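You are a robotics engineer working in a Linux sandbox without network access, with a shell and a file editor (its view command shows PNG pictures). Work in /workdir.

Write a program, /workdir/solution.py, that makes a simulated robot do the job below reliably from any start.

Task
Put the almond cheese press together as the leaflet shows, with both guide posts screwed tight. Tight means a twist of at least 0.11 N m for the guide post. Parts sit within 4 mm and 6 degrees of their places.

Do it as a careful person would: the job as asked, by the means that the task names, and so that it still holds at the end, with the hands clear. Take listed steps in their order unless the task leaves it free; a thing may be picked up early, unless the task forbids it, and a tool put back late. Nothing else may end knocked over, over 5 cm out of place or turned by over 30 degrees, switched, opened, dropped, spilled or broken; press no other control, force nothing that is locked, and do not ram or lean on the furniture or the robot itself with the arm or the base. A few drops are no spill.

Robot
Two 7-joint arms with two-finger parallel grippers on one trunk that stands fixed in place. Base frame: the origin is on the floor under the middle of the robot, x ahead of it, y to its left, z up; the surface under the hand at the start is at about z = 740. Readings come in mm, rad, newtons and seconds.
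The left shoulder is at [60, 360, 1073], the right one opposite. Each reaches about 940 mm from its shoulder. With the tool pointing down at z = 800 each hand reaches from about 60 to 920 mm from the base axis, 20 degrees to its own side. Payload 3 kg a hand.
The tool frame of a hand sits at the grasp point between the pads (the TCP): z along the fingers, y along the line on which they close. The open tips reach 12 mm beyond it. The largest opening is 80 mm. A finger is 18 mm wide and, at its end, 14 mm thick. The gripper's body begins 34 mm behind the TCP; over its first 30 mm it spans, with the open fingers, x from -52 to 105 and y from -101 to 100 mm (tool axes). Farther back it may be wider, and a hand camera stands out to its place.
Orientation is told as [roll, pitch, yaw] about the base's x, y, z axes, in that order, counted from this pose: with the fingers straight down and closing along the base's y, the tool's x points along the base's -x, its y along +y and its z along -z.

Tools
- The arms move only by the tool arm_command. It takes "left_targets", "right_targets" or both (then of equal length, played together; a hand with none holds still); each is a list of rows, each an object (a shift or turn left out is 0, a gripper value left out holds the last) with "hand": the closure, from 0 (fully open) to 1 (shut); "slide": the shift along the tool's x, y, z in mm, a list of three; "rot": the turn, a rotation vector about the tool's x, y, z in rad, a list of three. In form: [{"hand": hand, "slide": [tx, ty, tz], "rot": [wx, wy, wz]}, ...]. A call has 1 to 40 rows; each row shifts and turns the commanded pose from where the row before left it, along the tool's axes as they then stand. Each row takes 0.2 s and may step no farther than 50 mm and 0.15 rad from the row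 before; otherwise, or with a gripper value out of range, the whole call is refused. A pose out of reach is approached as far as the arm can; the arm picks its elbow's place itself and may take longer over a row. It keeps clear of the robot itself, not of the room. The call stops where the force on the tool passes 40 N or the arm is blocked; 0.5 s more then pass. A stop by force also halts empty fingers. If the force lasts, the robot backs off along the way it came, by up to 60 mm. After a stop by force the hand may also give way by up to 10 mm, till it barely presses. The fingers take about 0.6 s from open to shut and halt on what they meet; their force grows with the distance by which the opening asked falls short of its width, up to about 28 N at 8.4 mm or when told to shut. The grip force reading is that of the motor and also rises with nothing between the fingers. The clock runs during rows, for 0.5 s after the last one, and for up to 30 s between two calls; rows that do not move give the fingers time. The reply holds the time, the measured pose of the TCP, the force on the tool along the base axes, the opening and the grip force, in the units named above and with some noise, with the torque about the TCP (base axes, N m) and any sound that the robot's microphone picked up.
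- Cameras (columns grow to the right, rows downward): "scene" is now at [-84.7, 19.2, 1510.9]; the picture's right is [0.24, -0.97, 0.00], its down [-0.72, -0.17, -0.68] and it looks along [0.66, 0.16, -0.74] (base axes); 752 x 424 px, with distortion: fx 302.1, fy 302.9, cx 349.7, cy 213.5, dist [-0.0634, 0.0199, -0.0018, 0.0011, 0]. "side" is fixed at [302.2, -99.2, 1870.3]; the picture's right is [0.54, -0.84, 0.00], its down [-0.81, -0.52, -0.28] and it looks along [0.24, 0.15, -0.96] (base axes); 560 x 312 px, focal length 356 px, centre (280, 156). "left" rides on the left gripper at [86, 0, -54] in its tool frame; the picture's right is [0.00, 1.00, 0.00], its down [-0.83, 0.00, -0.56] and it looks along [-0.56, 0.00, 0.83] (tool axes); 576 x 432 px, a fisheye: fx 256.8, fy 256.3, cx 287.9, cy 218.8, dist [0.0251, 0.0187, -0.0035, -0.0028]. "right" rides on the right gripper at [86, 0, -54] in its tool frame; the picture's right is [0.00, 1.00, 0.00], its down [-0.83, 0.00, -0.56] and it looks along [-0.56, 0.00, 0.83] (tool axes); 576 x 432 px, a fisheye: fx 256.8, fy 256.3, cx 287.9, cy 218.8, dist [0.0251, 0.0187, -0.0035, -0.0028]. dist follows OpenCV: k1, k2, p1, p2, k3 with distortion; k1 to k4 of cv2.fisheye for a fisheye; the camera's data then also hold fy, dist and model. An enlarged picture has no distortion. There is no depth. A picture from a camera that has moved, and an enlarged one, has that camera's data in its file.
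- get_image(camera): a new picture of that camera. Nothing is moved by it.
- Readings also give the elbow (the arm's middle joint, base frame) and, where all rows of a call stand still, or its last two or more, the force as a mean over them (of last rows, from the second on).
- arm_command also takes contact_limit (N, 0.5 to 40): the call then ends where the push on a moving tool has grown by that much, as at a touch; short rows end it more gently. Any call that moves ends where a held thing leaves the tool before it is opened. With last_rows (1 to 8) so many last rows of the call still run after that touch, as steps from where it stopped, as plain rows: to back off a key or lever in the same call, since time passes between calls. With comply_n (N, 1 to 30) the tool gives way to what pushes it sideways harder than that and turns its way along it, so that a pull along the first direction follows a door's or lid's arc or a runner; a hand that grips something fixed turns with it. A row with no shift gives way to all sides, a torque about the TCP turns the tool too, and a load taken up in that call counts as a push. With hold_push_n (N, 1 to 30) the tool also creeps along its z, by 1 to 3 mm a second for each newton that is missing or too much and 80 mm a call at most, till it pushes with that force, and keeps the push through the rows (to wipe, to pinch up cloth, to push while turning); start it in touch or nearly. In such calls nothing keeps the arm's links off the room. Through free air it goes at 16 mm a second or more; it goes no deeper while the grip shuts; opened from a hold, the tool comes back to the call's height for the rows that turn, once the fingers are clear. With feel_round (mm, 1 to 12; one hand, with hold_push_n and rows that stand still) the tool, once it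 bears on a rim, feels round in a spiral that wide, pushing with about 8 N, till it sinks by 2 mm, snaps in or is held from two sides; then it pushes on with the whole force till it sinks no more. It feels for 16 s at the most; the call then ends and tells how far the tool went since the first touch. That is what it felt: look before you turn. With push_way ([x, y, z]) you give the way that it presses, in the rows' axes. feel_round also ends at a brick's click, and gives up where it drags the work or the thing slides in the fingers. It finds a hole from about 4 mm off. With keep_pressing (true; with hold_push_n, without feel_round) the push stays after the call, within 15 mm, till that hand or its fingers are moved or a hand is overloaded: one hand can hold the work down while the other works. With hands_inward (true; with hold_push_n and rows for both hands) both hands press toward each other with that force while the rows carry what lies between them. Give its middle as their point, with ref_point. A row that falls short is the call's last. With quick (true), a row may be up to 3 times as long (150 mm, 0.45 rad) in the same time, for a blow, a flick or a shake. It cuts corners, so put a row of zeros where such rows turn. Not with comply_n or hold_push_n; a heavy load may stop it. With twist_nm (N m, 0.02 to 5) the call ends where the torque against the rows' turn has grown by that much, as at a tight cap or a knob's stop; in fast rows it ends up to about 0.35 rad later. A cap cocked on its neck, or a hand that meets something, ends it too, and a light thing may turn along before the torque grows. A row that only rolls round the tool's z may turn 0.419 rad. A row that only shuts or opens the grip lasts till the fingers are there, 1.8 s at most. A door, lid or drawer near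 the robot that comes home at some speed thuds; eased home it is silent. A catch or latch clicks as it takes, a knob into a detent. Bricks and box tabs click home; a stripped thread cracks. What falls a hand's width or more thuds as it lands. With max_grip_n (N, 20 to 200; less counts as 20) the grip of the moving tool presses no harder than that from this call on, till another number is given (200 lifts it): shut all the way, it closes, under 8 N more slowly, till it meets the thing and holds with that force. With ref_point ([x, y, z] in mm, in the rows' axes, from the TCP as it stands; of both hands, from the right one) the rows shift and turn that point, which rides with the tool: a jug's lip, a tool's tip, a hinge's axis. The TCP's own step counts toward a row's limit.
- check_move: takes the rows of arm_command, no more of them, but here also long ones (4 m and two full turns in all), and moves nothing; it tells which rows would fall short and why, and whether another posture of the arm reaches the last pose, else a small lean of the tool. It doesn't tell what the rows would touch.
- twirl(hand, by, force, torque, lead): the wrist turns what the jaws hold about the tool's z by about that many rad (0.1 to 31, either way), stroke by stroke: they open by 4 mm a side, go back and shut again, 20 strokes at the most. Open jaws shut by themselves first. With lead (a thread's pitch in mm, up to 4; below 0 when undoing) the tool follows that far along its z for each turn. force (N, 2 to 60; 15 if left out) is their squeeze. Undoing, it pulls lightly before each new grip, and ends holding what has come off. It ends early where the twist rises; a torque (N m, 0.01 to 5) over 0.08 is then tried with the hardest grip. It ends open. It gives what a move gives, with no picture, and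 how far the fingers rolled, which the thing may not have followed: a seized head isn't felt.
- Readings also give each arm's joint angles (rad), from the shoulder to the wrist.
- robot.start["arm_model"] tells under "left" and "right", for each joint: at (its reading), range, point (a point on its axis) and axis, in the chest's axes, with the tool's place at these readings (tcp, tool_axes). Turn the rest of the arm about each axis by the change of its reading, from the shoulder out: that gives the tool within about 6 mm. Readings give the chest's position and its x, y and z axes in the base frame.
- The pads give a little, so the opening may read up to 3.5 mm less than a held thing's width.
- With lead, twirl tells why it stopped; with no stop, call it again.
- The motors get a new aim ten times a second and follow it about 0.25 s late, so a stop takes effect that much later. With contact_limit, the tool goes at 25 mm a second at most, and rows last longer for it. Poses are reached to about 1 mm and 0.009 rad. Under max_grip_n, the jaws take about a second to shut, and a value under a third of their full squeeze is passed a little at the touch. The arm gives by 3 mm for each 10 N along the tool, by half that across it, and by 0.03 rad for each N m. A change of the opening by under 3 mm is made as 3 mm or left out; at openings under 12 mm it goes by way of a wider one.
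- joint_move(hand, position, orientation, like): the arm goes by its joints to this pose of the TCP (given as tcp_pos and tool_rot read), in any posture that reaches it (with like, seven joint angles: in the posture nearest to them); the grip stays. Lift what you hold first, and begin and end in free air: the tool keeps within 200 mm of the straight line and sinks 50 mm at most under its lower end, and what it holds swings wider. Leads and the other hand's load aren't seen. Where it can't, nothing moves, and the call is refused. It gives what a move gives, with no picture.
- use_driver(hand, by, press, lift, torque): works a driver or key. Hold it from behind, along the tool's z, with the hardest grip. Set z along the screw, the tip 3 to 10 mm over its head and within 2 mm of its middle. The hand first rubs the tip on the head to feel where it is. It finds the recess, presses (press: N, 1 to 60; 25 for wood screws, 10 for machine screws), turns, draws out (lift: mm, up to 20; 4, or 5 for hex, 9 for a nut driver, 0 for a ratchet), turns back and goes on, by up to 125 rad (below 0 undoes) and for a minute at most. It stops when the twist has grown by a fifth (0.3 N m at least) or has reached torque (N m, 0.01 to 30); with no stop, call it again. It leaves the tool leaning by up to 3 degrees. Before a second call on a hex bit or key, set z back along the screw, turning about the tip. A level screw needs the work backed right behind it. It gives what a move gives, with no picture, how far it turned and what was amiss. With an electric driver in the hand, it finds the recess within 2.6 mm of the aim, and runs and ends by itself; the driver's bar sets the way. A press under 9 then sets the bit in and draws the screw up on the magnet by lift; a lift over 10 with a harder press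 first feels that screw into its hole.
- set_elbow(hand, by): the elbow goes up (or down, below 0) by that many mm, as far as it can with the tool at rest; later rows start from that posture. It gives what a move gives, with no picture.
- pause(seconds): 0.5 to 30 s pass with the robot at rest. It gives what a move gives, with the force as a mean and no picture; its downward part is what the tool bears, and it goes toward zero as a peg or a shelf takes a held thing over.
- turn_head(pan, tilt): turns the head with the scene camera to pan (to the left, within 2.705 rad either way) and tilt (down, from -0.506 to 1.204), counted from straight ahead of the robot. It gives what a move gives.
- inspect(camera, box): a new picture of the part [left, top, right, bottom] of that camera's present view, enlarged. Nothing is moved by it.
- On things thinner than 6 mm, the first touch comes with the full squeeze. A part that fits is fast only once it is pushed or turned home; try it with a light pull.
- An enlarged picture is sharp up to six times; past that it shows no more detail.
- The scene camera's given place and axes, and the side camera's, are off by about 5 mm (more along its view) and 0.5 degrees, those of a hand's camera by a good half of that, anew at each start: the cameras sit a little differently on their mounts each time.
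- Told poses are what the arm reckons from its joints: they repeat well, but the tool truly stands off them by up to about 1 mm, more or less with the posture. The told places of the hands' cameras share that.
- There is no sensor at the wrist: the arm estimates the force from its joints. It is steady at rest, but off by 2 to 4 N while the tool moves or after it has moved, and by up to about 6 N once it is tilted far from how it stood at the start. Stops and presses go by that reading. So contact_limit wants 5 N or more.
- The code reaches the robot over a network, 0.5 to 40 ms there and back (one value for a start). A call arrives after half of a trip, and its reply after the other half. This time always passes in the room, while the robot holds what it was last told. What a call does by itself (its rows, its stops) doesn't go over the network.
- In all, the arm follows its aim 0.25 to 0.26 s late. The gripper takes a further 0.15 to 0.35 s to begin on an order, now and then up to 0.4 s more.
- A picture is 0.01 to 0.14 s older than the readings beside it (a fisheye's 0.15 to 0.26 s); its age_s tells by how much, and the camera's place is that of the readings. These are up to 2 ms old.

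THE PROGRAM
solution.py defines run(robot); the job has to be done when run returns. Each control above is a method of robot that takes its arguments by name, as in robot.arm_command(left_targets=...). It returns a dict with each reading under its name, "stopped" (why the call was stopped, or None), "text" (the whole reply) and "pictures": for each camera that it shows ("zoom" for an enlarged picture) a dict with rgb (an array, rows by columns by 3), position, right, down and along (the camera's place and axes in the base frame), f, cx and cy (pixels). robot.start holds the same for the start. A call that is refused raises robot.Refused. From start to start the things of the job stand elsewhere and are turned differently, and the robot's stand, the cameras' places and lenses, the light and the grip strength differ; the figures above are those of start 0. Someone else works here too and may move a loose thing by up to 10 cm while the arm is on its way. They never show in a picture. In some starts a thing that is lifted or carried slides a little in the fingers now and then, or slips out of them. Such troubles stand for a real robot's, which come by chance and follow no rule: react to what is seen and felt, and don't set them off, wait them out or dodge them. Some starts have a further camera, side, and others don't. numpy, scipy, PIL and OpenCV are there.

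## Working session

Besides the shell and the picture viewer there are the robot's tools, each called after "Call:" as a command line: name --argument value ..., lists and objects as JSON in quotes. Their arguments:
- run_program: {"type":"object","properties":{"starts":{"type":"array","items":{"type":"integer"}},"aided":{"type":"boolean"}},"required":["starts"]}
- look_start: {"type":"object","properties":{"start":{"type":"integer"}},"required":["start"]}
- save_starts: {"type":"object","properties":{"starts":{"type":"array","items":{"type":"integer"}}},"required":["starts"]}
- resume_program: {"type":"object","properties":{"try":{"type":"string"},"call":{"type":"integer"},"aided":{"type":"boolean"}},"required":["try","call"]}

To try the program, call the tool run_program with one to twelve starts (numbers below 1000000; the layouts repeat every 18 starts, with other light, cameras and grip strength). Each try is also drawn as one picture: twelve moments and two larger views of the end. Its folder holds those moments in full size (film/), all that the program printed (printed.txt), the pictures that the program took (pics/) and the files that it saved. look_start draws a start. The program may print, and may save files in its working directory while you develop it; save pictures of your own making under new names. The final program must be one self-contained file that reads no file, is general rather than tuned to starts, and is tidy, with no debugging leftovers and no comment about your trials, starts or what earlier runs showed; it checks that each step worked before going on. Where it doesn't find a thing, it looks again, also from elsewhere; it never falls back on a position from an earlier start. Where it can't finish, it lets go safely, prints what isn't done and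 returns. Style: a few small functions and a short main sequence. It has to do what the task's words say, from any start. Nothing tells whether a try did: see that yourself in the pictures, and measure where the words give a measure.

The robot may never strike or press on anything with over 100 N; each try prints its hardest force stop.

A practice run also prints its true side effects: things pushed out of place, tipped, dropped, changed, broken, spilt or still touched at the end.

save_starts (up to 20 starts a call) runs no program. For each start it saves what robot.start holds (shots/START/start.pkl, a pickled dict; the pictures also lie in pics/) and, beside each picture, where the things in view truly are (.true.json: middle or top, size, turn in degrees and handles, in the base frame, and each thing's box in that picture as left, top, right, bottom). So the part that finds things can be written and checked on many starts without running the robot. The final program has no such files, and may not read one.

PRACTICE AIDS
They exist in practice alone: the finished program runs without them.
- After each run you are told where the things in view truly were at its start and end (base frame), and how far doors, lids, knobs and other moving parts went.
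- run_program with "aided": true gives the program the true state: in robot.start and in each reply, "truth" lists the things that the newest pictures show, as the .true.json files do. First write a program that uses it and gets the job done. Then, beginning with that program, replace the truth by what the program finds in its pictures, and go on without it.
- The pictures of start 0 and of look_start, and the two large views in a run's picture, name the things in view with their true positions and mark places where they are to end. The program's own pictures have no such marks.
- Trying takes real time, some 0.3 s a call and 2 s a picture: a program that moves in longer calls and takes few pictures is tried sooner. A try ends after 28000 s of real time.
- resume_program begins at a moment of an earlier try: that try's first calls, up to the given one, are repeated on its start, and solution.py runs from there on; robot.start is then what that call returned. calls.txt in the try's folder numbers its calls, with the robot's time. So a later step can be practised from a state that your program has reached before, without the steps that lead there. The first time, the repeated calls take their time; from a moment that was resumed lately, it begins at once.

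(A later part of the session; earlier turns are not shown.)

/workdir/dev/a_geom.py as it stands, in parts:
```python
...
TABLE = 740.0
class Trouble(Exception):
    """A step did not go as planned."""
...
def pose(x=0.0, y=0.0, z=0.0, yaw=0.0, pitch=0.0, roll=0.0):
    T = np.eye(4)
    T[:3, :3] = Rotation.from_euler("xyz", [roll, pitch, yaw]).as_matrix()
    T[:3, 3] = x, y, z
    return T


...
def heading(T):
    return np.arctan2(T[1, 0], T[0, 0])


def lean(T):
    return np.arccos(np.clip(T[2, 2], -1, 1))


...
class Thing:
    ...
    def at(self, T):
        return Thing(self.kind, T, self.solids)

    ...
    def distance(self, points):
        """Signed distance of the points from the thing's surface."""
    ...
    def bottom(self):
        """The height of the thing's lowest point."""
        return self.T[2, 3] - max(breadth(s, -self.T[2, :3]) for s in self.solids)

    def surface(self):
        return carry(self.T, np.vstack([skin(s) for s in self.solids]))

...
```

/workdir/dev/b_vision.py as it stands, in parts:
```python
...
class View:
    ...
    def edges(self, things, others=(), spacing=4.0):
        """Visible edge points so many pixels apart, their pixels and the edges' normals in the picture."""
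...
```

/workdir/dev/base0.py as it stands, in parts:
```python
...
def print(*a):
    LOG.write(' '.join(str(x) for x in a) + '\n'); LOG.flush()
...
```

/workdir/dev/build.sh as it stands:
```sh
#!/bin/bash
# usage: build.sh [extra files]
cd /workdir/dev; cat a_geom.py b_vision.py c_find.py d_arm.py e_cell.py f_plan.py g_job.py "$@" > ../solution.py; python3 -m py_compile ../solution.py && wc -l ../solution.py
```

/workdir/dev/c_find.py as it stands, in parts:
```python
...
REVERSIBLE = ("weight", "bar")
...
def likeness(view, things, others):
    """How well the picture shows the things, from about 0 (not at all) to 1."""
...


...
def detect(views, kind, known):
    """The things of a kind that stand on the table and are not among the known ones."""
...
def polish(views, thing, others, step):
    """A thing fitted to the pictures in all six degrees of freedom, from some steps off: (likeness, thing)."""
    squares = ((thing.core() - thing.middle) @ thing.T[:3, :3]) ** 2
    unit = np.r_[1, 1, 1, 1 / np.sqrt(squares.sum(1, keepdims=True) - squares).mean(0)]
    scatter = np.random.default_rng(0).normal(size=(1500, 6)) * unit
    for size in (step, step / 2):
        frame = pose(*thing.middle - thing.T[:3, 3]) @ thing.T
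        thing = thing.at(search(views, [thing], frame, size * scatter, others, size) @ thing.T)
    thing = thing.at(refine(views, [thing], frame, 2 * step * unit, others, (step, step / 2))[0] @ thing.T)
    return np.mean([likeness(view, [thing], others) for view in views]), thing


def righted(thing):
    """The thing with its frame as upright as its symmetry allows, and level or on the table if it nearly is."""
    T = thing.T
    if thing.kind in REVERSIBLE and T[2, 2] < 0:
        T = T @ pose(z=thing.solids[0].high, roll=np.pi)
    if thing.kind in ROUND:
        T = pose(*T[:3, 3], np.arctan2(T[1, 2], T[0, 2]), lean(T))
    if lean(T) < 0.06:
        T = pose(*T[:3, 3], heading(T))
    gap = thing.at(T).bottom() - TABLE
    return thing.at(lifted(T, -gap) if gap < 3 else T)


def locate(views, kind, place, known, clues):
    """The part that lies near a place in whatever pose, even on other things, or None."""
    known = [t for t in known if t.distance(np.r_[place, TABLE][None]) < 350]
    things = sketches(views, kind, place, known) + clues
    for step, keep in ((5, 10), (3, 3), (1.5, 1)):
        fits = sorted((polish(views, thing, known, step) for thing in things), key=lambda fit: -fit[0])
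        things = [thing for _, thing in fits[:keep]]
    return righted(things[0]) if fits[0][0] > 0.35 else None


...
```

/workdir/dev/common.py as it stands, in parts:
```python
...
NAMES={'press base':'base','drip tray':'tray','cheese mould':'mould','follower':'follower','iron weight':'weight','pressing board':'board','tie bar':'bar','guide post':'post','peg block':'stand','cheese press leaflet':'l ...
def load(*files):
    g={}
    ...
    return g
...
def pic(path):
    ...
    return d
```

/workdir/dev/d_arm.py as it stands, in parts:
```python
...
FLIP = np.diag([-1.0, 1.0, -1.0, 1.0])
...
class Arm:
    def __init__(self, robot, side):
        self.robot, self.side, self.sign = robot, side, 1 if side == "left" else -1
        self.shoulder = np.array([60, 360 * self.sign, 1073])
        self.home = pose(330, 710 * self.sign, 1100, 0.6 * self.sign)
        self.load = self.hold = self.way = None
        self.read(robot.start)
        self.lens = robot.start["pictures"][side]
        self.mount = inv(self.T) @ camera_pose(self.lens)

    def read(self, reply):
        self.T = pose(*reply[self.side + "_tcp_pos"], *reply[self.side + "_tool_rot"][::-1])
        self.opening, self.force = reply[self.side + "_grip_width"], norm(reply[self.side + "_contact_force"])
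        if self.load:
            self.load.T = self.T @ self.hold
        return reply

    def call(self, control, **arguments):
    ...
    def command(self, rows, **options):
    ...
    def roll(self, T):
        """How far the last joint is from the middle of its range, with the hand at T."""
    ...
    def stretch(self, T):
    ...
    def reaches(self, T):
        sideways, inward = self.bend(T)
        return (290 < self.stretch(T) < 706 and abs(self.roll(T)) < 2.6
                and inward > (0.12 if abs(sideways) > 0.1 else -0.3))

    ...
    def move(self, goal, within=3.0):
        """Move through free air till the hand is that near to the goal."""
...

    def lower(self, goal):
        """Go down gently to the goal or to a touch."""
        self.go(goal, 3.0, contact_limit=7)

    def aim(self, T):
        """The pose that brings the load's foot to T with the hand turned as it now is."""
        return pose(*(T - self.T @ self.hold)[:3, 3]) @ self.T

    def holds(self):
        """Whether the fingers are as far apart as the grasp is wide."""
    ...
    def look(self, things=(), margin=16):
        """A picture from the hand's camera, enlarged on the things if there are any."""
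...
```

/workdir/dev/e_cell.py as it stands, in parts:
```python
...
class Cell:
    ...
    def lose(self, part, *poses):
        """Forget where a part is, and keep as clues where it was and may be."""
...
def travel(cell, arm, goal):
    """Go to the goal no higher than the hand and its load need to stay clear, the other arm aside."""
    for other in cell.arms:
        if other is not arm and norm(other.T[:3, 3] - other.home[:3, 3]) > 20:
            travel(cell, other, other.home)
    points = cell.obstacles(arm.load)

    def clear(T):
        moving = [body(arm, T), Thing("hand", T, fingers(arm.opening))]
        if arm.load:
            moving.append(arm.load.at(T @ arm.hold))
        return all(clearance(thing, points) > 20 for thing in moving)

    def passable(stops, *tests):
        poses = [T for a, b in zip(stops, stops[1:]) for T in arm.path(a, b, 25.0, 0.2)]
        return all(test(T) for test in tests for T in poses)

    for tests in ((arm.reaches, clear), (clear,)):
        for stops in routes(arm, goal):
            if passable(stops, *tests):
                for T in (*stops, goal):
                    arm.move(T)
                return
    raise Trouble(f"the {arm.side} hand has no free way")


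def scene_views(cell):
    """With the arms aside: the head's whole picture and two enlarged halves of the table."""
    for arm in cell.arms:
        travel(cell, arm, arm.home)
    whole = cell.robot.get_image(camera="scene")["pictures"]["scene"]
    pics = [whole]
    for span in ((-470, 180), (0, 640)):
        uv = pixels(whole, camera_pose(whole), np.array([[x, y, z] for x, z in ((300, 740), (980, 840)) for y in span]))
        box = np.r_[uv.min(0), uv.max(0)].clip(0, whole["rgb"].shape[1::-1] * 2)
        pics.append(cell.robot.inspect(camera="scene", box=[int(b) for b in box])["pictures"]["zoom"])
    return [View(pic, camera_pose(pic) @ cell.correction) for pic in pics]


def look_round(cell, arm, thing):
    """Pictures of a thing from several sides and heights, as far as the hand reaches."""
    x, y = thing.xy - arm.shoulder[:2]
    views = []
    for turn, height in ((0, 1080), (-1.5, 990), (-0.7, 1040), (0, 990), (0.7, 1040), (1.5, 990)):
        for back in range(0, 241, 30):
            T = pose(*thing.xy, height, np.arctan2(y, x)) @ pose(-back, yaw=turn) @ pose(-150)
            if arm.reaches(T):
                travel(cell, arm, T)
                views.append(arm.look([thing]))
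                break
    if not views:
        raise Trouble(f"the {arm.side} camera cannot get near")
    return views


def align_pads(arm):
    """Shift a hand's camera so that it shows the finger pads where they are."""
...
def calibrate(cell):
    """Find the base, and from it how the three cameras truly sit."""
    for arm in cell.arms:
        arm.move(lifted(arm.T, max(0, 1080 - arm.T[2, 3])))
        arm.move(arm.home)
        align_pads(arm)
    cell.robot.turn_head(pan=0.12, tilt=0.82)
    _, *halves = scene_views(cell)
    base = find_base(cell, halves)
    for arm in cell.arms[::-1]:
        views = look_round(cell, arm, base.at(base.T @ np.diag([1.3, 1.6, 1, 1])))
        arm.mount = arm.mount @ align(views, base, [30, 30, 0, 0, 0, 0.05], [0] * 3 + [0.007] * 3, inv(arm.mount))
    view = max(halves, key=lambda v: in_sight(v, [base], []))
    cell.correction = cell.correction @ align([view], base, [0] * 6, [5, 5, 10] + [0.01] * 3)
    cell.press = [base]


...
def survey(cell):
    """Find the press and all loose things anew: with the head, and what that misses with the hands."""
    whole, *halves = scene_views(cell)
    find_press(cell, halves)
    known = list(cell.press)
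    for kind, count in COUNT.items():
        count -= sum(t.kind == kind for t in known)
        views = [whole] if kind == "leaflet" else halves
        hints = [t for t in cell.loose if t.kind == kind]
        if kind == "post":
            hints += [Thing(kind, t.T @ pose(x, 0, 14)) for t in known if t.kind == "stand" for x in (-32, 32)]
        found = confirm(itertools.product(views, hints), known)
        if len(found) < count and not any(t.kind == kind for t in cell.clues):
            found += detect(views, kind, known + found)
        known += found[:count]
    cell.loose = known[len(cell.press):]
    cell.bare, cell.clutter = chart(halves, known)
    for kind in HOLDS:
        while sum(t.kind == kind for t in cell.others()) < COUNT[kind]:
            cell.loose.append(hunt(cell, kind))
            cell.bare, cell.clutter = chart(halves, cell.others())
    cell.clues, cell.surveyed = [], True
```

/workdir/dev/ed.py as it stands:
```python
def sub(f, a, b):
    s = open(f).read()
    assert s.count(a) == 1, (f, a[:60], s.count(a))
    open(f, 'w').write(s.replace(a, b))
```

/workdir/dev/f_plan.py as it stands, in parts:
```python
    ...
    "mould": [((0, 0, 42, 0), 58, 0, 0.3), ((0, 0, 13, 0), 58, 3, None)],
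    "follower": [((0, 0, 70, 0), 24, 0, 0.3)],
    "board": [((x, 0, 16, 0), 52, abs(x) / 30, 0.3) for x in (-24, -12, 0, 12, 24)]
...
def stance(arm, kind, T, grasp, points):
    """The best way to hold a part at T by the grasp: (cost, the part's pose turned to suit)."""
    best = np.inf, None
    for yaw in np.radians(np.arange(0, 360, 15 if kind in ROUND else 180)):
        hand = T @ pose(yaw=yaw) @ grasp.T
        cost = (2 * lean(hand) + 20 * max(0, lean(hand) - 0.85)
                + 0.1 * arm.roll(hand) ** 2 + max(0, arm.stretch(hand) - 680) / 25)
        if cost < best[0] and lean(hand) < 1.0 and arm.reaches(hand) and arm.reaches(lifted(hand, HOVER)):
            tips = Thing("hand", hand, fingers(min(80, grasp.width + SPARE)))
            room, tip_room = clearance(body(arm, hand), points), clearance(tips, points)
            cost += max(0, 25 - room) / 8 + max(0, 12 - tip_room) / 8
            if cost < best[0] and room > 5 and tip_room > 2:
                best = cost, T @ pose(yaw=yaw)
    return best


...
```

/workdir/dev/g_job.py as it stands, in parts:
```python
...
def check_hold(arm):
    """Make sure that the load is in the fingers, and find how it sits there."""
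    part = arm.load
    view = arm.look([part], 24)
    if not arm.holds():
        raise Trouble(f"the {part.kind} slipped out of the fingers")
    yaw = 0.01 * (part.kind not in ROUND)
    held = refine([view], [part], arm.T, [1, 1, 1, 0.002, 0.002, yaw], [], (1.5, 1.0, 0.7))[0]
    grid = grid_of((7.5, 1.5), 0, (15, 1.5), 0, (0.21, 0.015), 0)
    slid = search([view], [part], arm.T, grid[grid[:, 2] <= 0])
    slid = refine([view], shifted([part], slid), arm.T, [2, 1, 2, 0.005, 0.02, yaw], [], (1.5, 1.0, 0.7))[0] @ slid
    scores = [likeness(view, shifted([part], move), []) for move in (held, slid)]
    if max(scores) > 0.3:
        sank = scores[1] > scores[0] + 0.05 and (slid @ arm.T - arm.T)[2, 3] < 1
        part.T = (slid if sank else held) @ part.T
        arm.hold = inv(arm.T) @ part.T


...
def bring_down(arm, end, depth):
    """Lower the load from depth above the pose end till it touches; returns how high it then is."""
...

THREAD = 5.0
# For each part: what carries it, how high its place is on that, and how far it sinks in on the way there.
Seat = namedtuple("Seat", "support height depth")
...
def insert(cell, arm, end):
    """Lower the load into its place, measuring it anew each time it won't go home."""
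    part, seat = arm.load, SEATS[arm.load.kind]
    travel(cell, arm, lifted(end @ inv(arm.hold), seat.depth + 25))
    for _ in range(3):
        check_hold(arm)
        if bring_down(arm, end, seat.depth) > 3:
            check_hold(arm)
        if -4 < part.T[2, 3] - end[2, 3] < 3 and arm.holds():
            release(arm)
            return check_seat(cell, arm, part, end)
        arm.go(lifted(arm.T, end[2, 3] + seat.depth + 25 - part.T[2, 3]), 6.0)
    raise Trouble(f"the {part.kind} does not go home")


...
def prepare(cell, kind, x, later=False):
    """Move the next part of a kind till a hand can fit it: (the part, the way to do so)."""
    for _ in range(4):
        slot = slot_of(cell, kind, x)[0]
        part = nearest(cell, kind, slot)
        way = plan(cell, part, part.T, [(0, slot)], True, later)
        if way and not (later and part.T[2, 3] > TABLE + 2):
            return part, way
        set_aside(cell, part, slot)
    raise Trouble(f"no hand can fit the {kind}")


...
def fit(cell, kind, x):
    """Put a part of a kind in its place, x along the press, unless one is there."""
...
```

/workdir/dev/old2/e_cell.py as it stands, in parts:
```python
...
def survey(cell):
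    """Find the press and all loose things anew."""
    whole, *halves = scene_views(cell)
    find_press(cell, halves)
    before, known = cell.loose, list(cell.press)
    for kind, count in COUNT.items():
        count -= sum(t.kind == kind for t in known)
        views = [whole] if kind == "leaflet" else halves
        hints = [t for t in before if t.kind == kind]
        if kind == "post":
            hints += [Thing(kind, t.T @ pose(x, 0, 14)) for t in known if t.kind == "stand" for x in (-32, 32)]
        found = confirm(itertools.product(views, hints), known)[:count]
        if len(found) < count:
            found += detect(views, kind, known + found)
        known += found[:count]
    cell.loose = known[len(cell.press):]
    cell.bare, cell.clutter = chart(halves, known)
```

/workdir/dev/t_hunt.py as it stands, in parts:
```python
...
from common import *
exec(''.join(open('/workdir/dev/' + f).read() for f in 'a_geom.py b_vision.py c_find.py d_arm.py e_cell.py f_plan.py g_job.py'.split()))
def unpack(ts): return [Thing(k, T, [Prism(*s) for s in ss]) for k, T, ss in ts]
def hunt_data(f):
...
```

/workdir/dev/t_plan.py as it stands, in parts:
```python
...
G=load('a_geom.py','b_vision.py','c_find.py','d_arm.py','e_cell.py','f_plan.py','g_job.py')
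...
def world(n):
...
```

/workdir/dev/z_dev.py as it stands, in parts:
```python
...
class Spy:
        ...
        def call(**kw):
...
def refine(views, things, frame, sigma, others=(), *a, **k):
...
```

```bash
cd /workdir/dev; mkdir -p old4; cp [a-g]_*.py z_dev.py old4/; python3 - <<'E'
from ed import sub
# posture
sub('d_arm.py', """        self.load = self.hold = self.way = None
""", """        self.load = self.hold = self.way = self.posture = None
        self.blocked = []
""")
sub('d_arm.py', """        if self.load:
            self.load.T = self.T @ self.hold
        return reply
""", """        self.joints = reply[self.side + "_joint angles"]
        if self.load:
            self.load.T = self.T @ self.hold
        return reply
""")
sub('d_arm.py', """        return (290 < self.stretch(T) < 706 and abs(self.roll(T)) < 2.6
""", """        return (T[0, 3] > 280 and 290 < self.stretch(T) < 706 and abs(self.roll(T)) < 2.6
""")
sub('d_arm.py', """    def lower(self, goal):
""", """    def unwind(self):
        \"\"\"At home: return to the first posture there, as the shoulder's joints drift with every round trip.\"\"\"
        self.posture = self.posture or self.joints
        if abs(self.joints[0] - self.posture[0]) > 0.2:
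            self.call("joint_move", hand=self.side, position=self.home[:3, 3].tolist(),
                      orientation=[0.0, 0.0, float(heading(self.home))], like=self.posture)

    def lower(self, goal):
""")
sub('e_cell.py', """        if other is not arm and norm(other.T[:3, 3] - other.home[:3, 3]) > 20:
            travel(cell, other, other.home)
""", """        if other is not arm:
            park(cell, other)
""")
sub('e_cell.py', """def scene_views(cell):
    \"\"\"With the arms aside: the head's whole picture and two enlarged halves of the table.\"\"\"
    for arm in cell.arms:
        travel(cell, arm, arm.home)
""", """def park(cell, arm):
    if norm(arm.T[:3, 3] - arm.home[:3, 3]) > 20:
        travel(cell, arm, arm.home)
        arm.unwind()


def scene_views(cell):
    \"\"\"With the arms aside: the head's whole picture and two enlarged halves of the table.\"\"\"
    for arm in cell.arms:
        park(cell, arm)
""")
sub('e_cell.py', """        arm.move(arm.home)
        align_pads(arm)
""", """        arm.move(arm.home)
        arm.unwind()
        align_pads(arm)
""")
sub('g_job.py', """            travel(cell, arm, arm.home)
    except""", """            park(cell, arm)
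    except""")
E
grep -n "def travel" -A32 e_cell.py
```

```text
48:def travel(cell, arm, goal):
49-    """Go to the goal no higher than the hand and its load need to stay clear, the other arm aside."""
50-    for other in cell.arms:
51-        if other is not arm:
52-            park(cell, other)
53-    points = cell.obstacles(arm.load)
54-
55-    def clear(T):
56-        moving = [body(arm, T), Thing("hand", T, fingers(arm.opening))]
57-        if arm.load:
58-            moving.append(arm.load.at(T @ arm.hold))
59-        return all(clearance(thing, points) > 20 for thing in moving)
60-
61-    def passable(stops, *tests):
62-        poses = [T for a, b in zip(stops, stops[1:]) for T in arm.path(a, b, 25.0, 0.2)]
63-        return all(test(T) for test in tests for T in poses)
64-
65-    for tests in ((arm.reaches, clear), (clear,)):
66-        for stops in routes(arm, goal):
67-            if passable(stops, *tests):
68-                for T in (*stops, goal):
69-                    arm.move(T)
70-                return
71-    raise Trouble(f"the {arm.side} hand has no free way")
72-
73-
74-def park(cell, arm):
75-    if norm(arm.T[:3, 3] - arm.home[:3, 3]) > 20:
76-        travel(cell, arm, arm.home)
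77-        arm.unwind()
78-
79-
80-def scene_views(cell):
```

```bash
cd /workdir/dev; python3 - <<'E'
from ed import sub
sub('e_cell.py', """        if other is not arm:
            park(cell, other)""", """        if other is not arm and goal is not arm.home:
            park(cell, other)""")
sub('c_find.py', """    \"\"\"A thing fitted to the pictures in all six degrees of freedom, from some steps off: (likeness, thing).\"\"\"
""", """    \"\"\"A thing fitted to the pictures in all six degrees of freedom, from some steps off.\"\"\"
""")
sub('c_find.py', """    thing = thing.at(refine(views, [thing], frame, 2 * step * unit, others, (step, step / 2))[0] @ thing.T)
    return np.mean([likeness(view, [thing], others) for view in views]), thing
""", """    return thing.at(refine(views, [thing], frame, 2 * step * unit, others, (step, step / 2))[0] @ thing.T)


def evidence(views, thing, others):
    \"\"\"How strongly the pictures speak for a pose: by how well its edges show, and how many they are.\"\"\"
    if thing.bottom() < TABLE - 10:
        return 0.0
    return sum(likeness(view, [thing], others) * len(view.edges([thing], others)[0]) ** 0.5 for view in views)


def upended(thing):
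    height = thing.solids[0].high if thing.kind == "board" else max(s.high for s in thing.solids)
    return thing.at(thing.T @ pose(z=height, roll=np.pi))
""")
sub('c_find.py', """    if thing.kind in REVERSIBLE and T[2, 2] < 0:
        T = T @ pose(z=thing.solids[0].high, roll=np.pi)
""", """    if thing.kind in REVERSIBLE and T[2, 2] < 0:
        T = upended(thing).T
""")
sub('c_find.py', """    for step, keep in ((5, 10), (3, 3), (1.5, 1)):
        fits = sorted((polish(views, thing, known, step) for thing in things), key=lambda fit: -fit[0])
        things = [thing for _, thing in fits[:keep]]
    return righted(things[0]) if fits[0][0] > 0.35 else None
""", """    for step, keep in ((5, 7), (3, 2), (1.5, 1)):
        things = sorted((polish(views, t, known, step) for t in things), key=lambda t: -evidence(views, t, known))
        things = things[:keep] + [upended(t) for t in things[:keep]]
    return righted(things[0]) if np.mean([likeness(view, things[:1], known) for view in views]) > 0.35 else None
""")
# blocked grasps
sub('f_plan.py', """            cost += max(0, 25 - room) / 8 + max(0, 12 - tip_room) / 8
            if cost < best[0] and room > 5 and tip_room > 2:
""", """            cost += max(0, 25 - room) / 8 + max(0, 12 - tip_room) ** 2 / 20
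            cost += 8 * sum(norm((hand - other) @ [0, 30, 0, 1]) < 10 for other in arm.blocked)
            if cost < best[0] and room > 5 and tip_room > 2:
""")
sub('f_plan.py', """    "follower": [((0, 0, 70, 0), 24, 0, 0.3)],""", """    "follower": [((0, 0, 70, 0), 24, 0, 0.3), ((0, 0, 40, 0), 24, 3, None), ((0, 0, 6, 0), 49, 6, None)],""")
sub('g_job.py', """    if not arm.holds():
        cell.lose(part)
        raise Trouble(f"the fingers did not close""", """    if not arm.holds():
        arm.blocked.append(goal)
        cell.lose(part)
        raise Trouble(f"the fingers did not close""")
# screw
sub('g_job.py', """    for _ in range(4):
        stopped = arm.call("twirl", hand=arm.side, by=30, force=20, torque=0.18, lead=1.25)
        if stopped:
            break
""", """    stopped = None
    for _ in range(6):
        if not stopped and arm.call("twirl", hand=arm.side, by=30, force=20, torque=0.07, lead=PITCH):
            stopped = arm.call("twirl", hand=arm.side, by=0.3, force=60, torque=TIGHT, lead=PITCH)
""")
sub('g_job.py', "THREAD = 5.0\n", "THREAD, PITCH, TIGHT = 5.0, 1.25, 0.19\n")
E
cat > t_loc.py <<'E'
from t_hunt import *
import glob
for f in sys.argv[1:]:
    views, kind, place, known, clues, truth = hunt_data(f)
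    t0 = time.time(); a = locate(views, kind, place, known, clues)
    if not a: print(f, kind, None, [(q['centre'], q['tilt']) for q in truth if NAMES.get(q['name']) == kind]); continue
    q = min((q for q in truth if NAMES.get(q['name']) == kind), key=lambda q: norm(a.middle - q['centre']))
    print(f[8:], kind, '%.0fs' % (time.time() - t0), 'tilt %.0f true %d' % (np.degrees(lean(a.T)), q['tilt']), 'err', (a.middle - q['centre']).round(1), 'like %.2f' % np.mean([likeness(v, [a], known) for v in views]), flush=True)
E
R=../runs; (python3 t_loc.py $R/012_start13/hunt* $R/013*/hunt* $R/014_start101/hunt* $R/014_start102/hunt14* $R/014_start104/hunt024.pkl $R/014_start104/hunt137.pkl > /tmp/a.txt &  python3 t_loc.py $R/014_start105/hunt* $R/014_start106/hunt* $R/014_start110/hunt07* $R/014_start111/hunt* $R/014_start100/hunt* > /tmp/b.txt; wait); cat /tmp/a.txt /tmp/b.txt
```

```text
012_start13/hunt040.pkl post 9s tilt 90 true 90 err [0.2 1.1 0.1] like 0.71
013_start10/hunt037.pkl post 11s tilt 90 true 90 err [-1.3 -1.7  0.4] like 0.73
013_start11/hunt027.pkl board 4s tilt 0 true 0 err [-0.9  1.6  0. ] like 0.89
013_start13/hunt037.pkl post 11s tilt 0 true 0 err [-0.7 -0.3  0.5] like 0.57
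013_start15/hunt037.pkl post 10s tilt 95 true 95 err [ 1.2 -0.3  0.6] like 0.61
014_start101/hunt119.pkl mould 8s tilt 7 true 6 err [0.  2.2 0.4] like 0.70
014_start102/hunt148.pkl board 8s tilt 0 true 0 err [ 0.3 -0.7  0. ] like 0.83
014_start104/hunt024.pkl board 12s tilt 0 true 0 err [-1.   0.9  0. ] like 0.84
014_start104/hunt137.pkl follower 10s tilt 100 true 101 err [-0.7  0.5  0.4] like 0.65
014_start105/hunt104.pkl mould 8s tilt 8 true 7 err [-1.6 -1.5  0.5] like 0.69
014_start105/hunt122.pkl mould 8s tilt 7 true 6 err [-0.7 -1.3  0.7] like 0.69
014_start105/hunt146.pkl mould 10s tilt 73 true 73 err [-1.8 -1.1  0.8] like 0.81
014_start105/hunt215.pkl follower 10s tilt 0 true 0 err [ 0.  -0.8 -1. ] like 0.76
014_start106/hunt139.pkl follower 9s tilt 0 true 0 err [-0.9  0.5 -1. ] like 0.71
014_start110/hunt071.pkl tray 10s tilt 0 true 0 err [ 1.5 -0.3  0. ] like 0.61
014_start110/hunt075.pkl tray 9s tilt 0 true 0 err [ 1.5 -0.4  0. ] like 0.63
014_start110/hunt079.pkl tray 10s tilt 0 true 0 err [ 1.5 -0.3  0. ] like 0.63
014_start111/hunt024.pkl board 12s tilt 0 true 0 err [-1.5 -1.3  0. ] like 0.83
014_start111/hunt135.pkl mould 9s tilt 7 true 6 err [-1.  -1.6  0.8] like 0.71
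014_start100/hunt140.pkl board 4s tilt 148 true 0 err [48.9 66.9 52. ] like 0.55
014_start100/hunt144.pkl board 4s tilt 140 true 0 err [39.2 57.  41.7] like 0.33
```

```bash
cd /workdir/dev; python3 t_hunt.py ../runs/014_start100/hunt140.pkl; python3 - <<'E'
from t_hunt import *
ims=[]
for f in ('140','144'):
    views, kind, place, known, clues, truth = hunt_data('../runs/014_start100/hunt%s.pkl'%f)
    print(place, len(views), [v.eye.round() for v in views], [c.T[:3,3].round() for c in clues])
    ims += [cv2.resize(v.pic['rgb'],(480,360)) for v in views]
cv2.imwrite('/tmp/h2.png', np.hstack(ims)[..., ::-1])
E
grep -n "TROUBLE\|LOCATE\|> hunt\|> fit\|> take" ../runs/014_start100/log.txt | tail -22 | cut -c1-250
```

```text
[[ 2.36511310e-01  8.50445603e-01  4.69898582e-01  3.70999407e+02]
 [ 8.86868135e-01 -3.86506280e-01  2.53135946e-01  7.95561597e+01]
 [ 3.96897105e-01  3.56868565e-01 -8.45646212e-01  8.30716729e+02]
 [ 0.00000000e+00  0.00000000e+00  0.00000000e+00  1.00000000e+00]] [{'name': 'pressing board', 'centre': [332.0, 18.0, 761.0], 'size': [240.0, 52.0, 42.0], 'yaw': 90.0, 'tilt': 0, 'foot_top_z': [740.0, 782.0]}]
peak MB 162.05859375
[348.68511408  99.74800093] 1 [array([ 494.,  287., 1048.])] [array([349., 100., 740.])]
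[370.99940668  79.55615975] 1 [array([ 518.,  266., 1048.])] [array([371.,  80., 831.]), array([345.,  65., 740.])]
500:  > take  follower(700.4 -216.4 740.0 | 0.000 0.000 0.000) Plan(1.88 right g(0.0 0.0 70.0 | 0.000 0.000 0.000) w24 from (700.4 -216.4 740.0 | 1.047 0.000 0.000) to (654.8 120.7 774.0 | 1.022 0.000 0.000))
547:> fit  board 0
558:  > take  board(348.7 99.7 740.0 | -1.571 0.000 0.000) Plan(3.83 left g(24.0 0.0 16.0 | 0.000 0.000 0.000) w52 from (348.7 99.7 740.0 | -1.571 0.000 0.000) to (655.3 159.2 849.0 | -1.596 0.000 0.000))
564:      !! TROUBLE the board is not where it was
565:    !! TROUBLE the board is not where it was
566:  !! TROUBLE the board is not where it was
577:  > hunt  board
581:    LOCATE hunt140 board [348.69  99.75] 4s ('board(371.0 79.6 830.7 | 1.310 -0.408 2.742)', 'mid', array([380.87,  84.87, 812.96]), 'tilt 148', array([0.55])) [([332.0, 18.0, 761.0], 0, [740.0, 782.0])]
596:> fit  board 0
615:        > hunt  board
619:          LOCATE hunt144 board [371.    79.56] 4s ('board(239.3 200.6 957.3 | -2.679 0.365 1.749)', 'mid', array([231.24, 219.7 , 953.87]), 'tilt 100', array([0.56])) [([332.0, 18.0, 761.0], 0, [740.0, 782.0])]
649:      !! TROUBLE the right hand fell short
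650:    !! TROUBLE the right hand fell short
651:  !! TROUBLE the right hand fell short
677:> fit  board 0
686:  > take  board(332.0 18.0 740.0 | 1.570 0.000 0.000) Plan(3.84 left g(24.0 0.0 16.0 | 0.000 0.000 0.000) w52 from (332.0 18.0 740.0 | -1.572 0.000 0.000) to (655.4 160.1 849.0 | -1.596 0.000 0.000))
729:> fit  weight 48
740:  > take  weight(634.0 -71.7 740.0 | 0.000 0.000 0.000) Plan(2.16 right g(0.0 0.0 19.0 | 0.000 0.000 0.000) w54 from (634.0 -71.7 740.0 | 0.524 0.000 0.000) to (654.8 111.7 865.0 | 1.540 0.000 0.000))
787:> fit  weight -48
800:  > take  weight(724.5 -95.8 740.0 | 0.000 0.000 0.000) Plan(4.68 left g(0.0 0.0 19.0 | 0.000 0.150 0.000) w54 from (724.5 -95.8 740.0 | 3.142 0.000 0.000) to (656.7 208.9 865.0 | -1.336 0.000 0.000))
847:> fit  bar 0
855:  > take  bar(420.9 209.6 740.0 | 1.803 0.000 0.000) Plan(1.03 left g(0.0 0.0 16.0 | 0.000 0.000 0.000) w30 from (420.9 209.6 740.0 | -1.338 0.000 0.000) to (655.2 159.1 917.0 | -1.598 0.000 0.000))
```

View /tmp/h2.png

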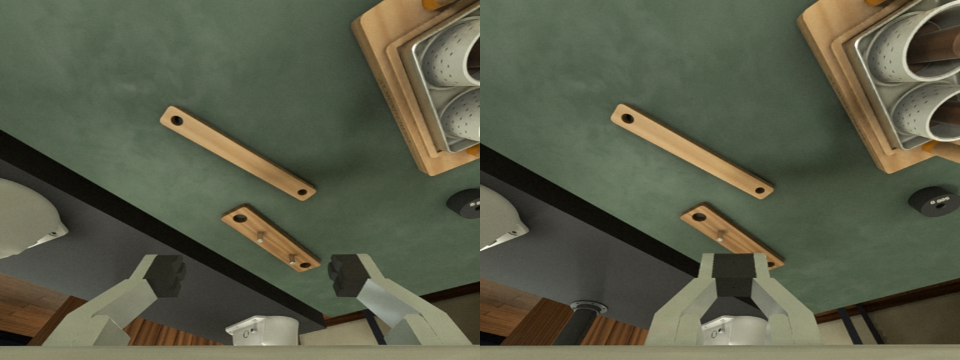

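```bash
cd /workdir/dev; python3 - <<'E'
from ed import sub
sub('e_cell.py', """    x, y = thing.xy - arm.shoulder[:2]
    views = []
    for turn, height in ((0, 1080), (-1.5, 990), (-0.7, 1040), (0, 990), (0.7, 1040), (1.5, 990)):
        for back in range(0, 241, 30):
            T = pose(*thing.xy, height, np.arctan2(y, x)) @ pose(-back, yaw=turn) @ pose(-150)
            if arm.reaches(T):
                travel(cell, arm, T)
                views.append(arm.look([thing]))
                break
""", """    x, y = thing.xy - arm.shoulder[:2]
    shifts, views = sorted(itertools.product(range(-240, 151, 30), range(-90, 91, 30)), key=norm), []
    for turn, height in ((0, 1080), (-1.5, 990), (-0.7, 1040), (0, 990), (0.7, 1040), (1.5, 990)):
        for shift in shifts:
            T = pose(*thing.xy, height, np.arctan2(y, x)) @ pose(*shift, yaw=turn) @ pose(-150)
            if arm.reaches(T):
                travel(cell, arm, T)
                views.append(arm.look([thing]))
                break
""")
sub('c_find.py', """    \"\"\"How strongly the pictures speak for a pose: by how well its edges show, and how many they are.\"\"\"
    if thing.bottom() < TABLE - 10:
        return 0.0
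    return sum(likeness(view, [thing], others) * len(view.edges([thing], others)[0]) ** 0.5 for view in views)
""", """    \"\"\"How much speaks for a pose: how well its edges show, how many they are, and that it rests on something.\"\"\"
    gap = thing.bottom() - TABLE
    rests = -10 < gap and min([gap] + [other.distance(thing.surface()).min() for other in others]) < 12
    shown = sum(likeness(view, [thing], others) * len(view.edges([thing], others)[0]) ** 0.5 for view in views)
    return shown if rests else shown / 2
""")
E
python3 t_loc.py ../runs/014_start100/hunt* ../runs/013_start15/hunt*; python3 - <<'E'
import sys; sys.argv=['x','0']
from t_plan import *
c=world(0)
G['travel']=lambda cell,arm,T: out.append('%d,%d'%tuple(T[:2,3]))
Arm.look=lambda *a:0
for xy in ((330,18),(330,200),(350,-200),(330,400),(450,500),(640,60),(950,0),(950,-400),(750,500)):
    arm=min(c.arms,key=lambda a:norm(a.shoulder[:2]-xy)); out=[]
    G['look_round'](c,arm,Thing('mould',pose(*xy,740))); print(xy,arm.side,out)
E
```

```text
014_start100/hunt140.pkl board 4s tilt 64 true 0 err [40.1 59.2 67.5] like 0.43
014_start100/hunt144.pkl board 4s tilt 141 true 0 err [37.9 51.3 38.4] like 0.32
013_start15/hunt037.pkl post 10s tilt 95 true 95 err [ 1.2 -0.3  0.6] like 0.61
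(330, 18) left ['284,172', '440,119', '334,167', '321,125', '290,56', '290,-76']
(330, 200) left ['304,215', '412,359', '388,347', '285,114', '326,97']
(350, -200) right ['323,-214', '323,-112', '281,-127', '375,-296', '412,-336']
(330, 400) left ['343,310', '356,555', '307,585', '362,216', '421,322']
(450, 500) left ['337,459', '389,637', '299,580', '393,479', '384,342', '480,383']
(640, 60) left ['506,128', '699,197', '582,198', '506,128', '493,26', '561,-68']
(950, 0) left ['755,78', '818,182', '796,166', '783,67', '723,-12', '728,-39']
(950, -400) right ['800,-393', '826,-244', '809,-296', '800,-393', '801,-490', '812,-543']
(750, 500) left ['602,470', '709,644', '618,571', '602,470', '656,382', '769,351']
```

```bash
cd /workdir/dev; python3 - <<'E'
from ed import sub
sub('e_cell.py', """        if len(found) < count and not any(t.kind == kind for t in cell.clues):
            found += detect(views, kind, known + found)
""", """        if len(found) < count:
            doubtful = any(t.kind == kind for t in cell.clues)
            (cell.clues if doubtful else found).extend(detect(views, kind, known + found))
""")
sub('d_arm.py', """    def aim(self, T):
""", """    def feel(self):
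        \"\"\"Bear down lightly and circle till the load sinks in.\"\"\"
        self.command([{}], hold_push_n=8, feel_round=4, push_way=(-(self.T @ FLIP)[2, :3]).tolist())

    def aim(self, T):
""")
sub('g_job.py', """        if bring_down(arm, end, seat.depth) > 3:
            check_hold(arm)
""", """        if bring_down(arm, end, seat.depth) > 2:
            arm.feel()
            check_hold(arm)
""")
E
python3 - <<'E'
import glob,re,collections,numpy as np
D=collections.defaultdict(list)
for f in sorted(glob.glob('/workdir/runs/014_*/log.txt')):
    kind=None; ins=False
    for l in open(f):
        s=l.strip()
        if s.startswith('> fit'): kind=s.split()[2]
        if s.startswith('> insert'): ins=True
        if s.startswith('> set_down'): ins=False
        if s.startswith('= bring_down') and ins: D[kind].append(round(float(s.split()[-1]),1))
for k,v in D.items(): print(k,sorted(v))
E
```

```text
post [-0.1, -0.0, 0.1, 0.2, 0.3, 0.3, 0.3, 0.3, 0.3, 0.3, 0.3, 0.3, 0.5, 0.6, 0.6, 0.6, 0.6, 0.7, 0.7, 0.8, 0.8, 0.8, 0.9, 7.8]
tray [-2.5, -1.1, -0.3, -0.2, -0.2, -0.2, 0.0, 0.2, 0.7, 3.4]
mould [-0.7, -0.3, -0.1, -0.1, 0.1, 0.1, 0.1, 0.2, 0.3, 0.4, 0.5, 0.6, 0.7, 0.7, 1.0, 1.1, 1.1, 1.3, 2.6, 2.7, 2.8, 2.9, 3.3]
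follower [-0.4, -0.3, -0.1, -0.1, -0.1, -0.1, 0.0, 0.1, 0.2, 0.2, 0.2, 0.3, 0.4, 0.8, 1.3, 49.4, 49.4, 49.6, 50.6, 50.7, 50.9, 50.9, 51.0, 51.1]
board [-0.9, -0.6, -0.5, -0.4, 4.1, 65.3, 65.9, 66.0, 66.1, 66.1, 66.3, 66.6, 66.8]
weight [-0.4, -0.3, -0.1, 0.0, 0.1, 0.4, 0.4, 1.2]
bar [-4.5, -4.2, -3.8, -1.7, -1.1, -0.8, 12.0, 12.4, 12.6, 13.1, 13.4, 13.7]
```

```bash
cd /workdir/dev; python3 - <<'E'
from ed import sub
sub('g_job.py', "< part.T[2, 3] - end[2, 3] < 3 and", "< part.T[2, 3] - end[2, 3] < 2.5 and")
E
: > z_cfg.py; ./build.sh z_dev.py z_cfg.py; (python3 t_plan.py 0 | cut -c1-330 > /tmp/a.txt & python3 t_plan.py 1 | cut -c1-330 > /tmp/b.txt; wait); grep -c "together" /tmp/a.txt /tmp/b.txt; grep -h "FAIL\|Stopped" /tmp/a.txt /tmp/b.txt; head -4 /tmp/a.txt
```

```text
1544 ../solution.py
/tmp/a.txt:9
/tmp/b.txt:9
The press is together.
0 2s boa[l p0.00 x48 c5.4] @350,-175 pos[l p0.00 x0 c0.0] pos[l p0.00 x0 c0.0] tra[l p0.00 x0 c3.6] mou[r p0.00 x0 c2.5] mou[r p0.00 x0 c2.6] fol[r p0.00 x0 c2.9] fol[l p0.00 x0 c2.9] boa[l p0.00 x24 c6.1] wei[r p0.00 x0 c2.8] wei[r p0.15 x0 c7.1] bar[r p0.00 x0 c3.2]
The press is together.
2 2s boa[l p-0.15 x48 c6.7] @350,-175 pos[l p0.00 x0 c0.0] pos[l p0.00 x0 c0.0] tra[l p0.00 x0 c3.5] mou[r p0.00 x0 c2.6] mou[r p-0.15 x0 c2.9] fol[r p0.00 x0 c2.9] fol[r p-0.15 x0 c4.2] boa[l p0.00 x24 c6.1] wei[r p0.15 x0 c6.5] wei[r p-0.30 x0 c7.3] bar[l p0.00 x0 c3.2]
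```

```bash
cd /workdir/dev; python3 - <<'E'
from ed import sub
sub('f_plan.py', "max(0, 12 - tip_room) ** 2 / 20", "max(0, 12 - tip_room) / 8 + max(0, 4.5 - tip_room)")
E
./build.sh z_dev.py z_cfg.py; (python3 t_plan.py 0 | cut -c1-430 > /tmp/a.txt & python3 t_plan.py 1 | cut -c1-430 > /tmp/b.txt; wait); grep -c "together" /tmp/a.txt /tmp/b.txt; grep -h "FAIL\|Stopped" /tmp/a.txt /tmp/b.txt; grep -hv together /tmp/a.txt /tmp/b.txt | sed 's/pos\[l p0.00 x0 c0.0\] //g; s/ x0//g; s/ p0.00//g'
```

```text
1544 ../solution.py
/tmp/a.txt:9
/tmp/b.txt:9
0 2s boa[l x48 c3.7] @350,-175 tra[l c2.3] mou[r p0.15 c2.5] mou[r p-0.15 c2.6] fol[r c2.2] fol[l c2.3] boa[l x24 c4.4] wei[r c2.2] wei[r p-0.30 c5.3] bar[r c1.5]
2 2s boa[l p-0.15 x48 c5.0] @350,-175 tra[l c2.2] mou[l p-0.15 c2.6] mou[r p-0.15 c2.9] fol[r c2.3] fol[r p-0.15 c3.2] boa[l x24 c4.4] wei[r p0.15 c5.1] wei[r p-0.15 c5.1] bar[l c1.5]
4 3s boa[l x48 c3.7] @350,-200 tra[l c2.1] mou[l c2.8] mou[l c2.5] fol[l c2.5] fol[r p-0.30 c4.4] boa[l x24 c4.4] wei[r c2.6] wei[l c2.2] bar[l c1.6]
6 3s boa[l p-0.15 x48 c5.3] @350,-25 bar[l c5.2] @550,325 pos[l c0.2] tra[r c2.1] mou[r p-0.15 c2.7] mou[l p-0.15 c2.6] fol[r c2.3] fol[r p-0.30 c4.7] boa[l x24 c4.4] wei[r c2.2] wei[r p-0.15 c4.9] bar[l c1.5]
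8 3s boa[l x48 c4.0] @400,-100 pos[l c0.1] tra[l c2.3] mou[l p-0.15 c2.6] mou[r p-0.15 c2.6] fol[r c2.3] fol[r p-0.30 c4.1] boa[r x24 c4.4] wei[r c3.5] wei[r c2.2] bar[l c1.7]
10 3s boa[l x48 c7.5] @450,-175 tra[l c2.2] mou[l p-0.15 c2.6] mou[l p0.15 c2.6] fol[r p0.30 c4.1] fol[r p-0.30 c3.8] boa[l x24 c4.4] wei[r c2.2] wei[l p0.15 c4.7] bar[l c1.5]
12 3s boa[l x48 c4.0] @375,50 bar[l x30 c9.8] @450,250 tra[l c2.3] mou[l p-0.15 c2.6] mou[l p-0.15 c3.2] fol[l c2.5] fol[r p-0.30 c3.7] boa[l x24 c4.4] wei[r c2.3] wei[r p-0.30 c5.2] bar[l c1.5]
14 7s boa[l p-0.15 x48 c5.2] @450,-200 tra[l c2.1] mou[l p-0.15 c2.6] mou[l c2.5] fol[l c2.5] fol[l p0.30 c3.6] boa[l x24 c4.4] wei[r p-0.15 c4.7] wei[r p0.60 x2 c10.4] @500,50 wei[l c2.2] bar[l c1.6]
16 9s boa[l x48 c3.2] @450,-75 pos[l c0.1] tra[l c2.2] mou[l p0.15 c3.0] mou[r p-0.30 c6.7] @425,300 mou[l p0.15 c2.5] fol[l c2.5] fol[r p-0.30 c5.4] @375,50 fol[l c2.2] boa[l x24 c4.4] wei[r c3.0] wei[l c3.2] bar[l c1.7]
1 8s boa[l x48 c4.4] @350,75 tra[l c2.2] mou[l p-0.15 c2.6] mou[l p0.15 c2.6] fol[r c2.3] fol[r p-0.75 c9.3] @550,-100 fol[l c2.3] boa[l x24 c4.4] wei[r c2.2] wei[l c2.2] bar[l c1.5]
3 3s boa[l x48 c4.2] @350,150 bar[r c7.6] @425,250 tra[l c2.2] mou[r p0.15 c2.6] mou[l p0.15 c2.6] fol[r c2.3] fol[r p-0.30 c4.3] boa[r x24 c4.4] wei[r c3.5] wei[r c2.2] bar[r c1.5]
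5 3s boa[r x48 c3.6] @400,225 bar[r x30 c10.9] @475,200 tra[l c2.1] mou[r p0.15 c2.5] mou[l p0.15 c2.6] fol[r c2.2] fol[r c2.5] boa[r x24 c4.3] wei[l c3.6] wei[r c2.2] bar[r c1.5]
7 14s boa[l p0.30 x48 c6.1] @425,50 tra[l c2.1] mou[l p-0.15 c3.8] mou[l p-0.15 c3.0] fol[r p-0.75 c9.8] @525,225 fol[l c2.5] fol[l c2.2] boa[l x24 c4.4] wei[r c4.8] @450,50 wei[l c2.9] wei[r c4.0] @450,50 wei[l c2.2] bar[l c1.6]
9 3s boa[l x48 c3.3] @475,-150 bar[l x30 c9.7] @350,-100 tra[l c2.2] mou[r p0.15 c2.8] mou[r p-0.30 c4.4] fol[r c2.5] fol[l c2.4] boa[l x24 c4.4] wei[r c2.2] wei[l c2.2] bar[l c1.5]
11 3s boa[l p-0.15 x48 c5.1] @400,-125 bar[l c7.0] @425,250 tra[l c2.1] mou[r p0.15 c2.7] mou[r p-0.15 c3.3] fol[r c2.4] fol[l c2.3] boa[l x24 c4.4] wei[r c2.2] wei[r p-0.30 c5.2] bar[l c1.5]
13 7s boa[l x48 c3.6] @350,50 tra[l c2.2] mou[l p-0.15 c2.6] mou[l p0.15 c2.6] fol[l c2.5] fol[r p-0.30 c4.6] boa[l x24 c4.4] wei[r p-0.15 c4.3] wei[r p0.60 x2 c10.3] @450,25 wei[l c2.2] bar[l c1.5]
15 9s boa[l x48 c4.0] @350,-100 tra[l c2.2] mou[l p-0.15 c2.6] mou[l p0.15 c2.7] fol[l c2.5] fol[r c2.9] @550,-25 fol[l c2.2] boa[l x24 c4.4] wei[r p-0.15 c5.2] wei[r c4.8] @550,-25 wei[l c2.2] bar[l c1.6]
17 3s boa[l x48 c3.4] @375,-100 tra[l c2.3] mou[l p-0.15 c2.6] mou[l p-0.15 c3.2] fol[r c2.3] fol[l c2.2] boa[l x24 c4.4] wei[r p0.15 c4.5] wei[r p-0.30 c5.3] bar[l c1.7]
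```

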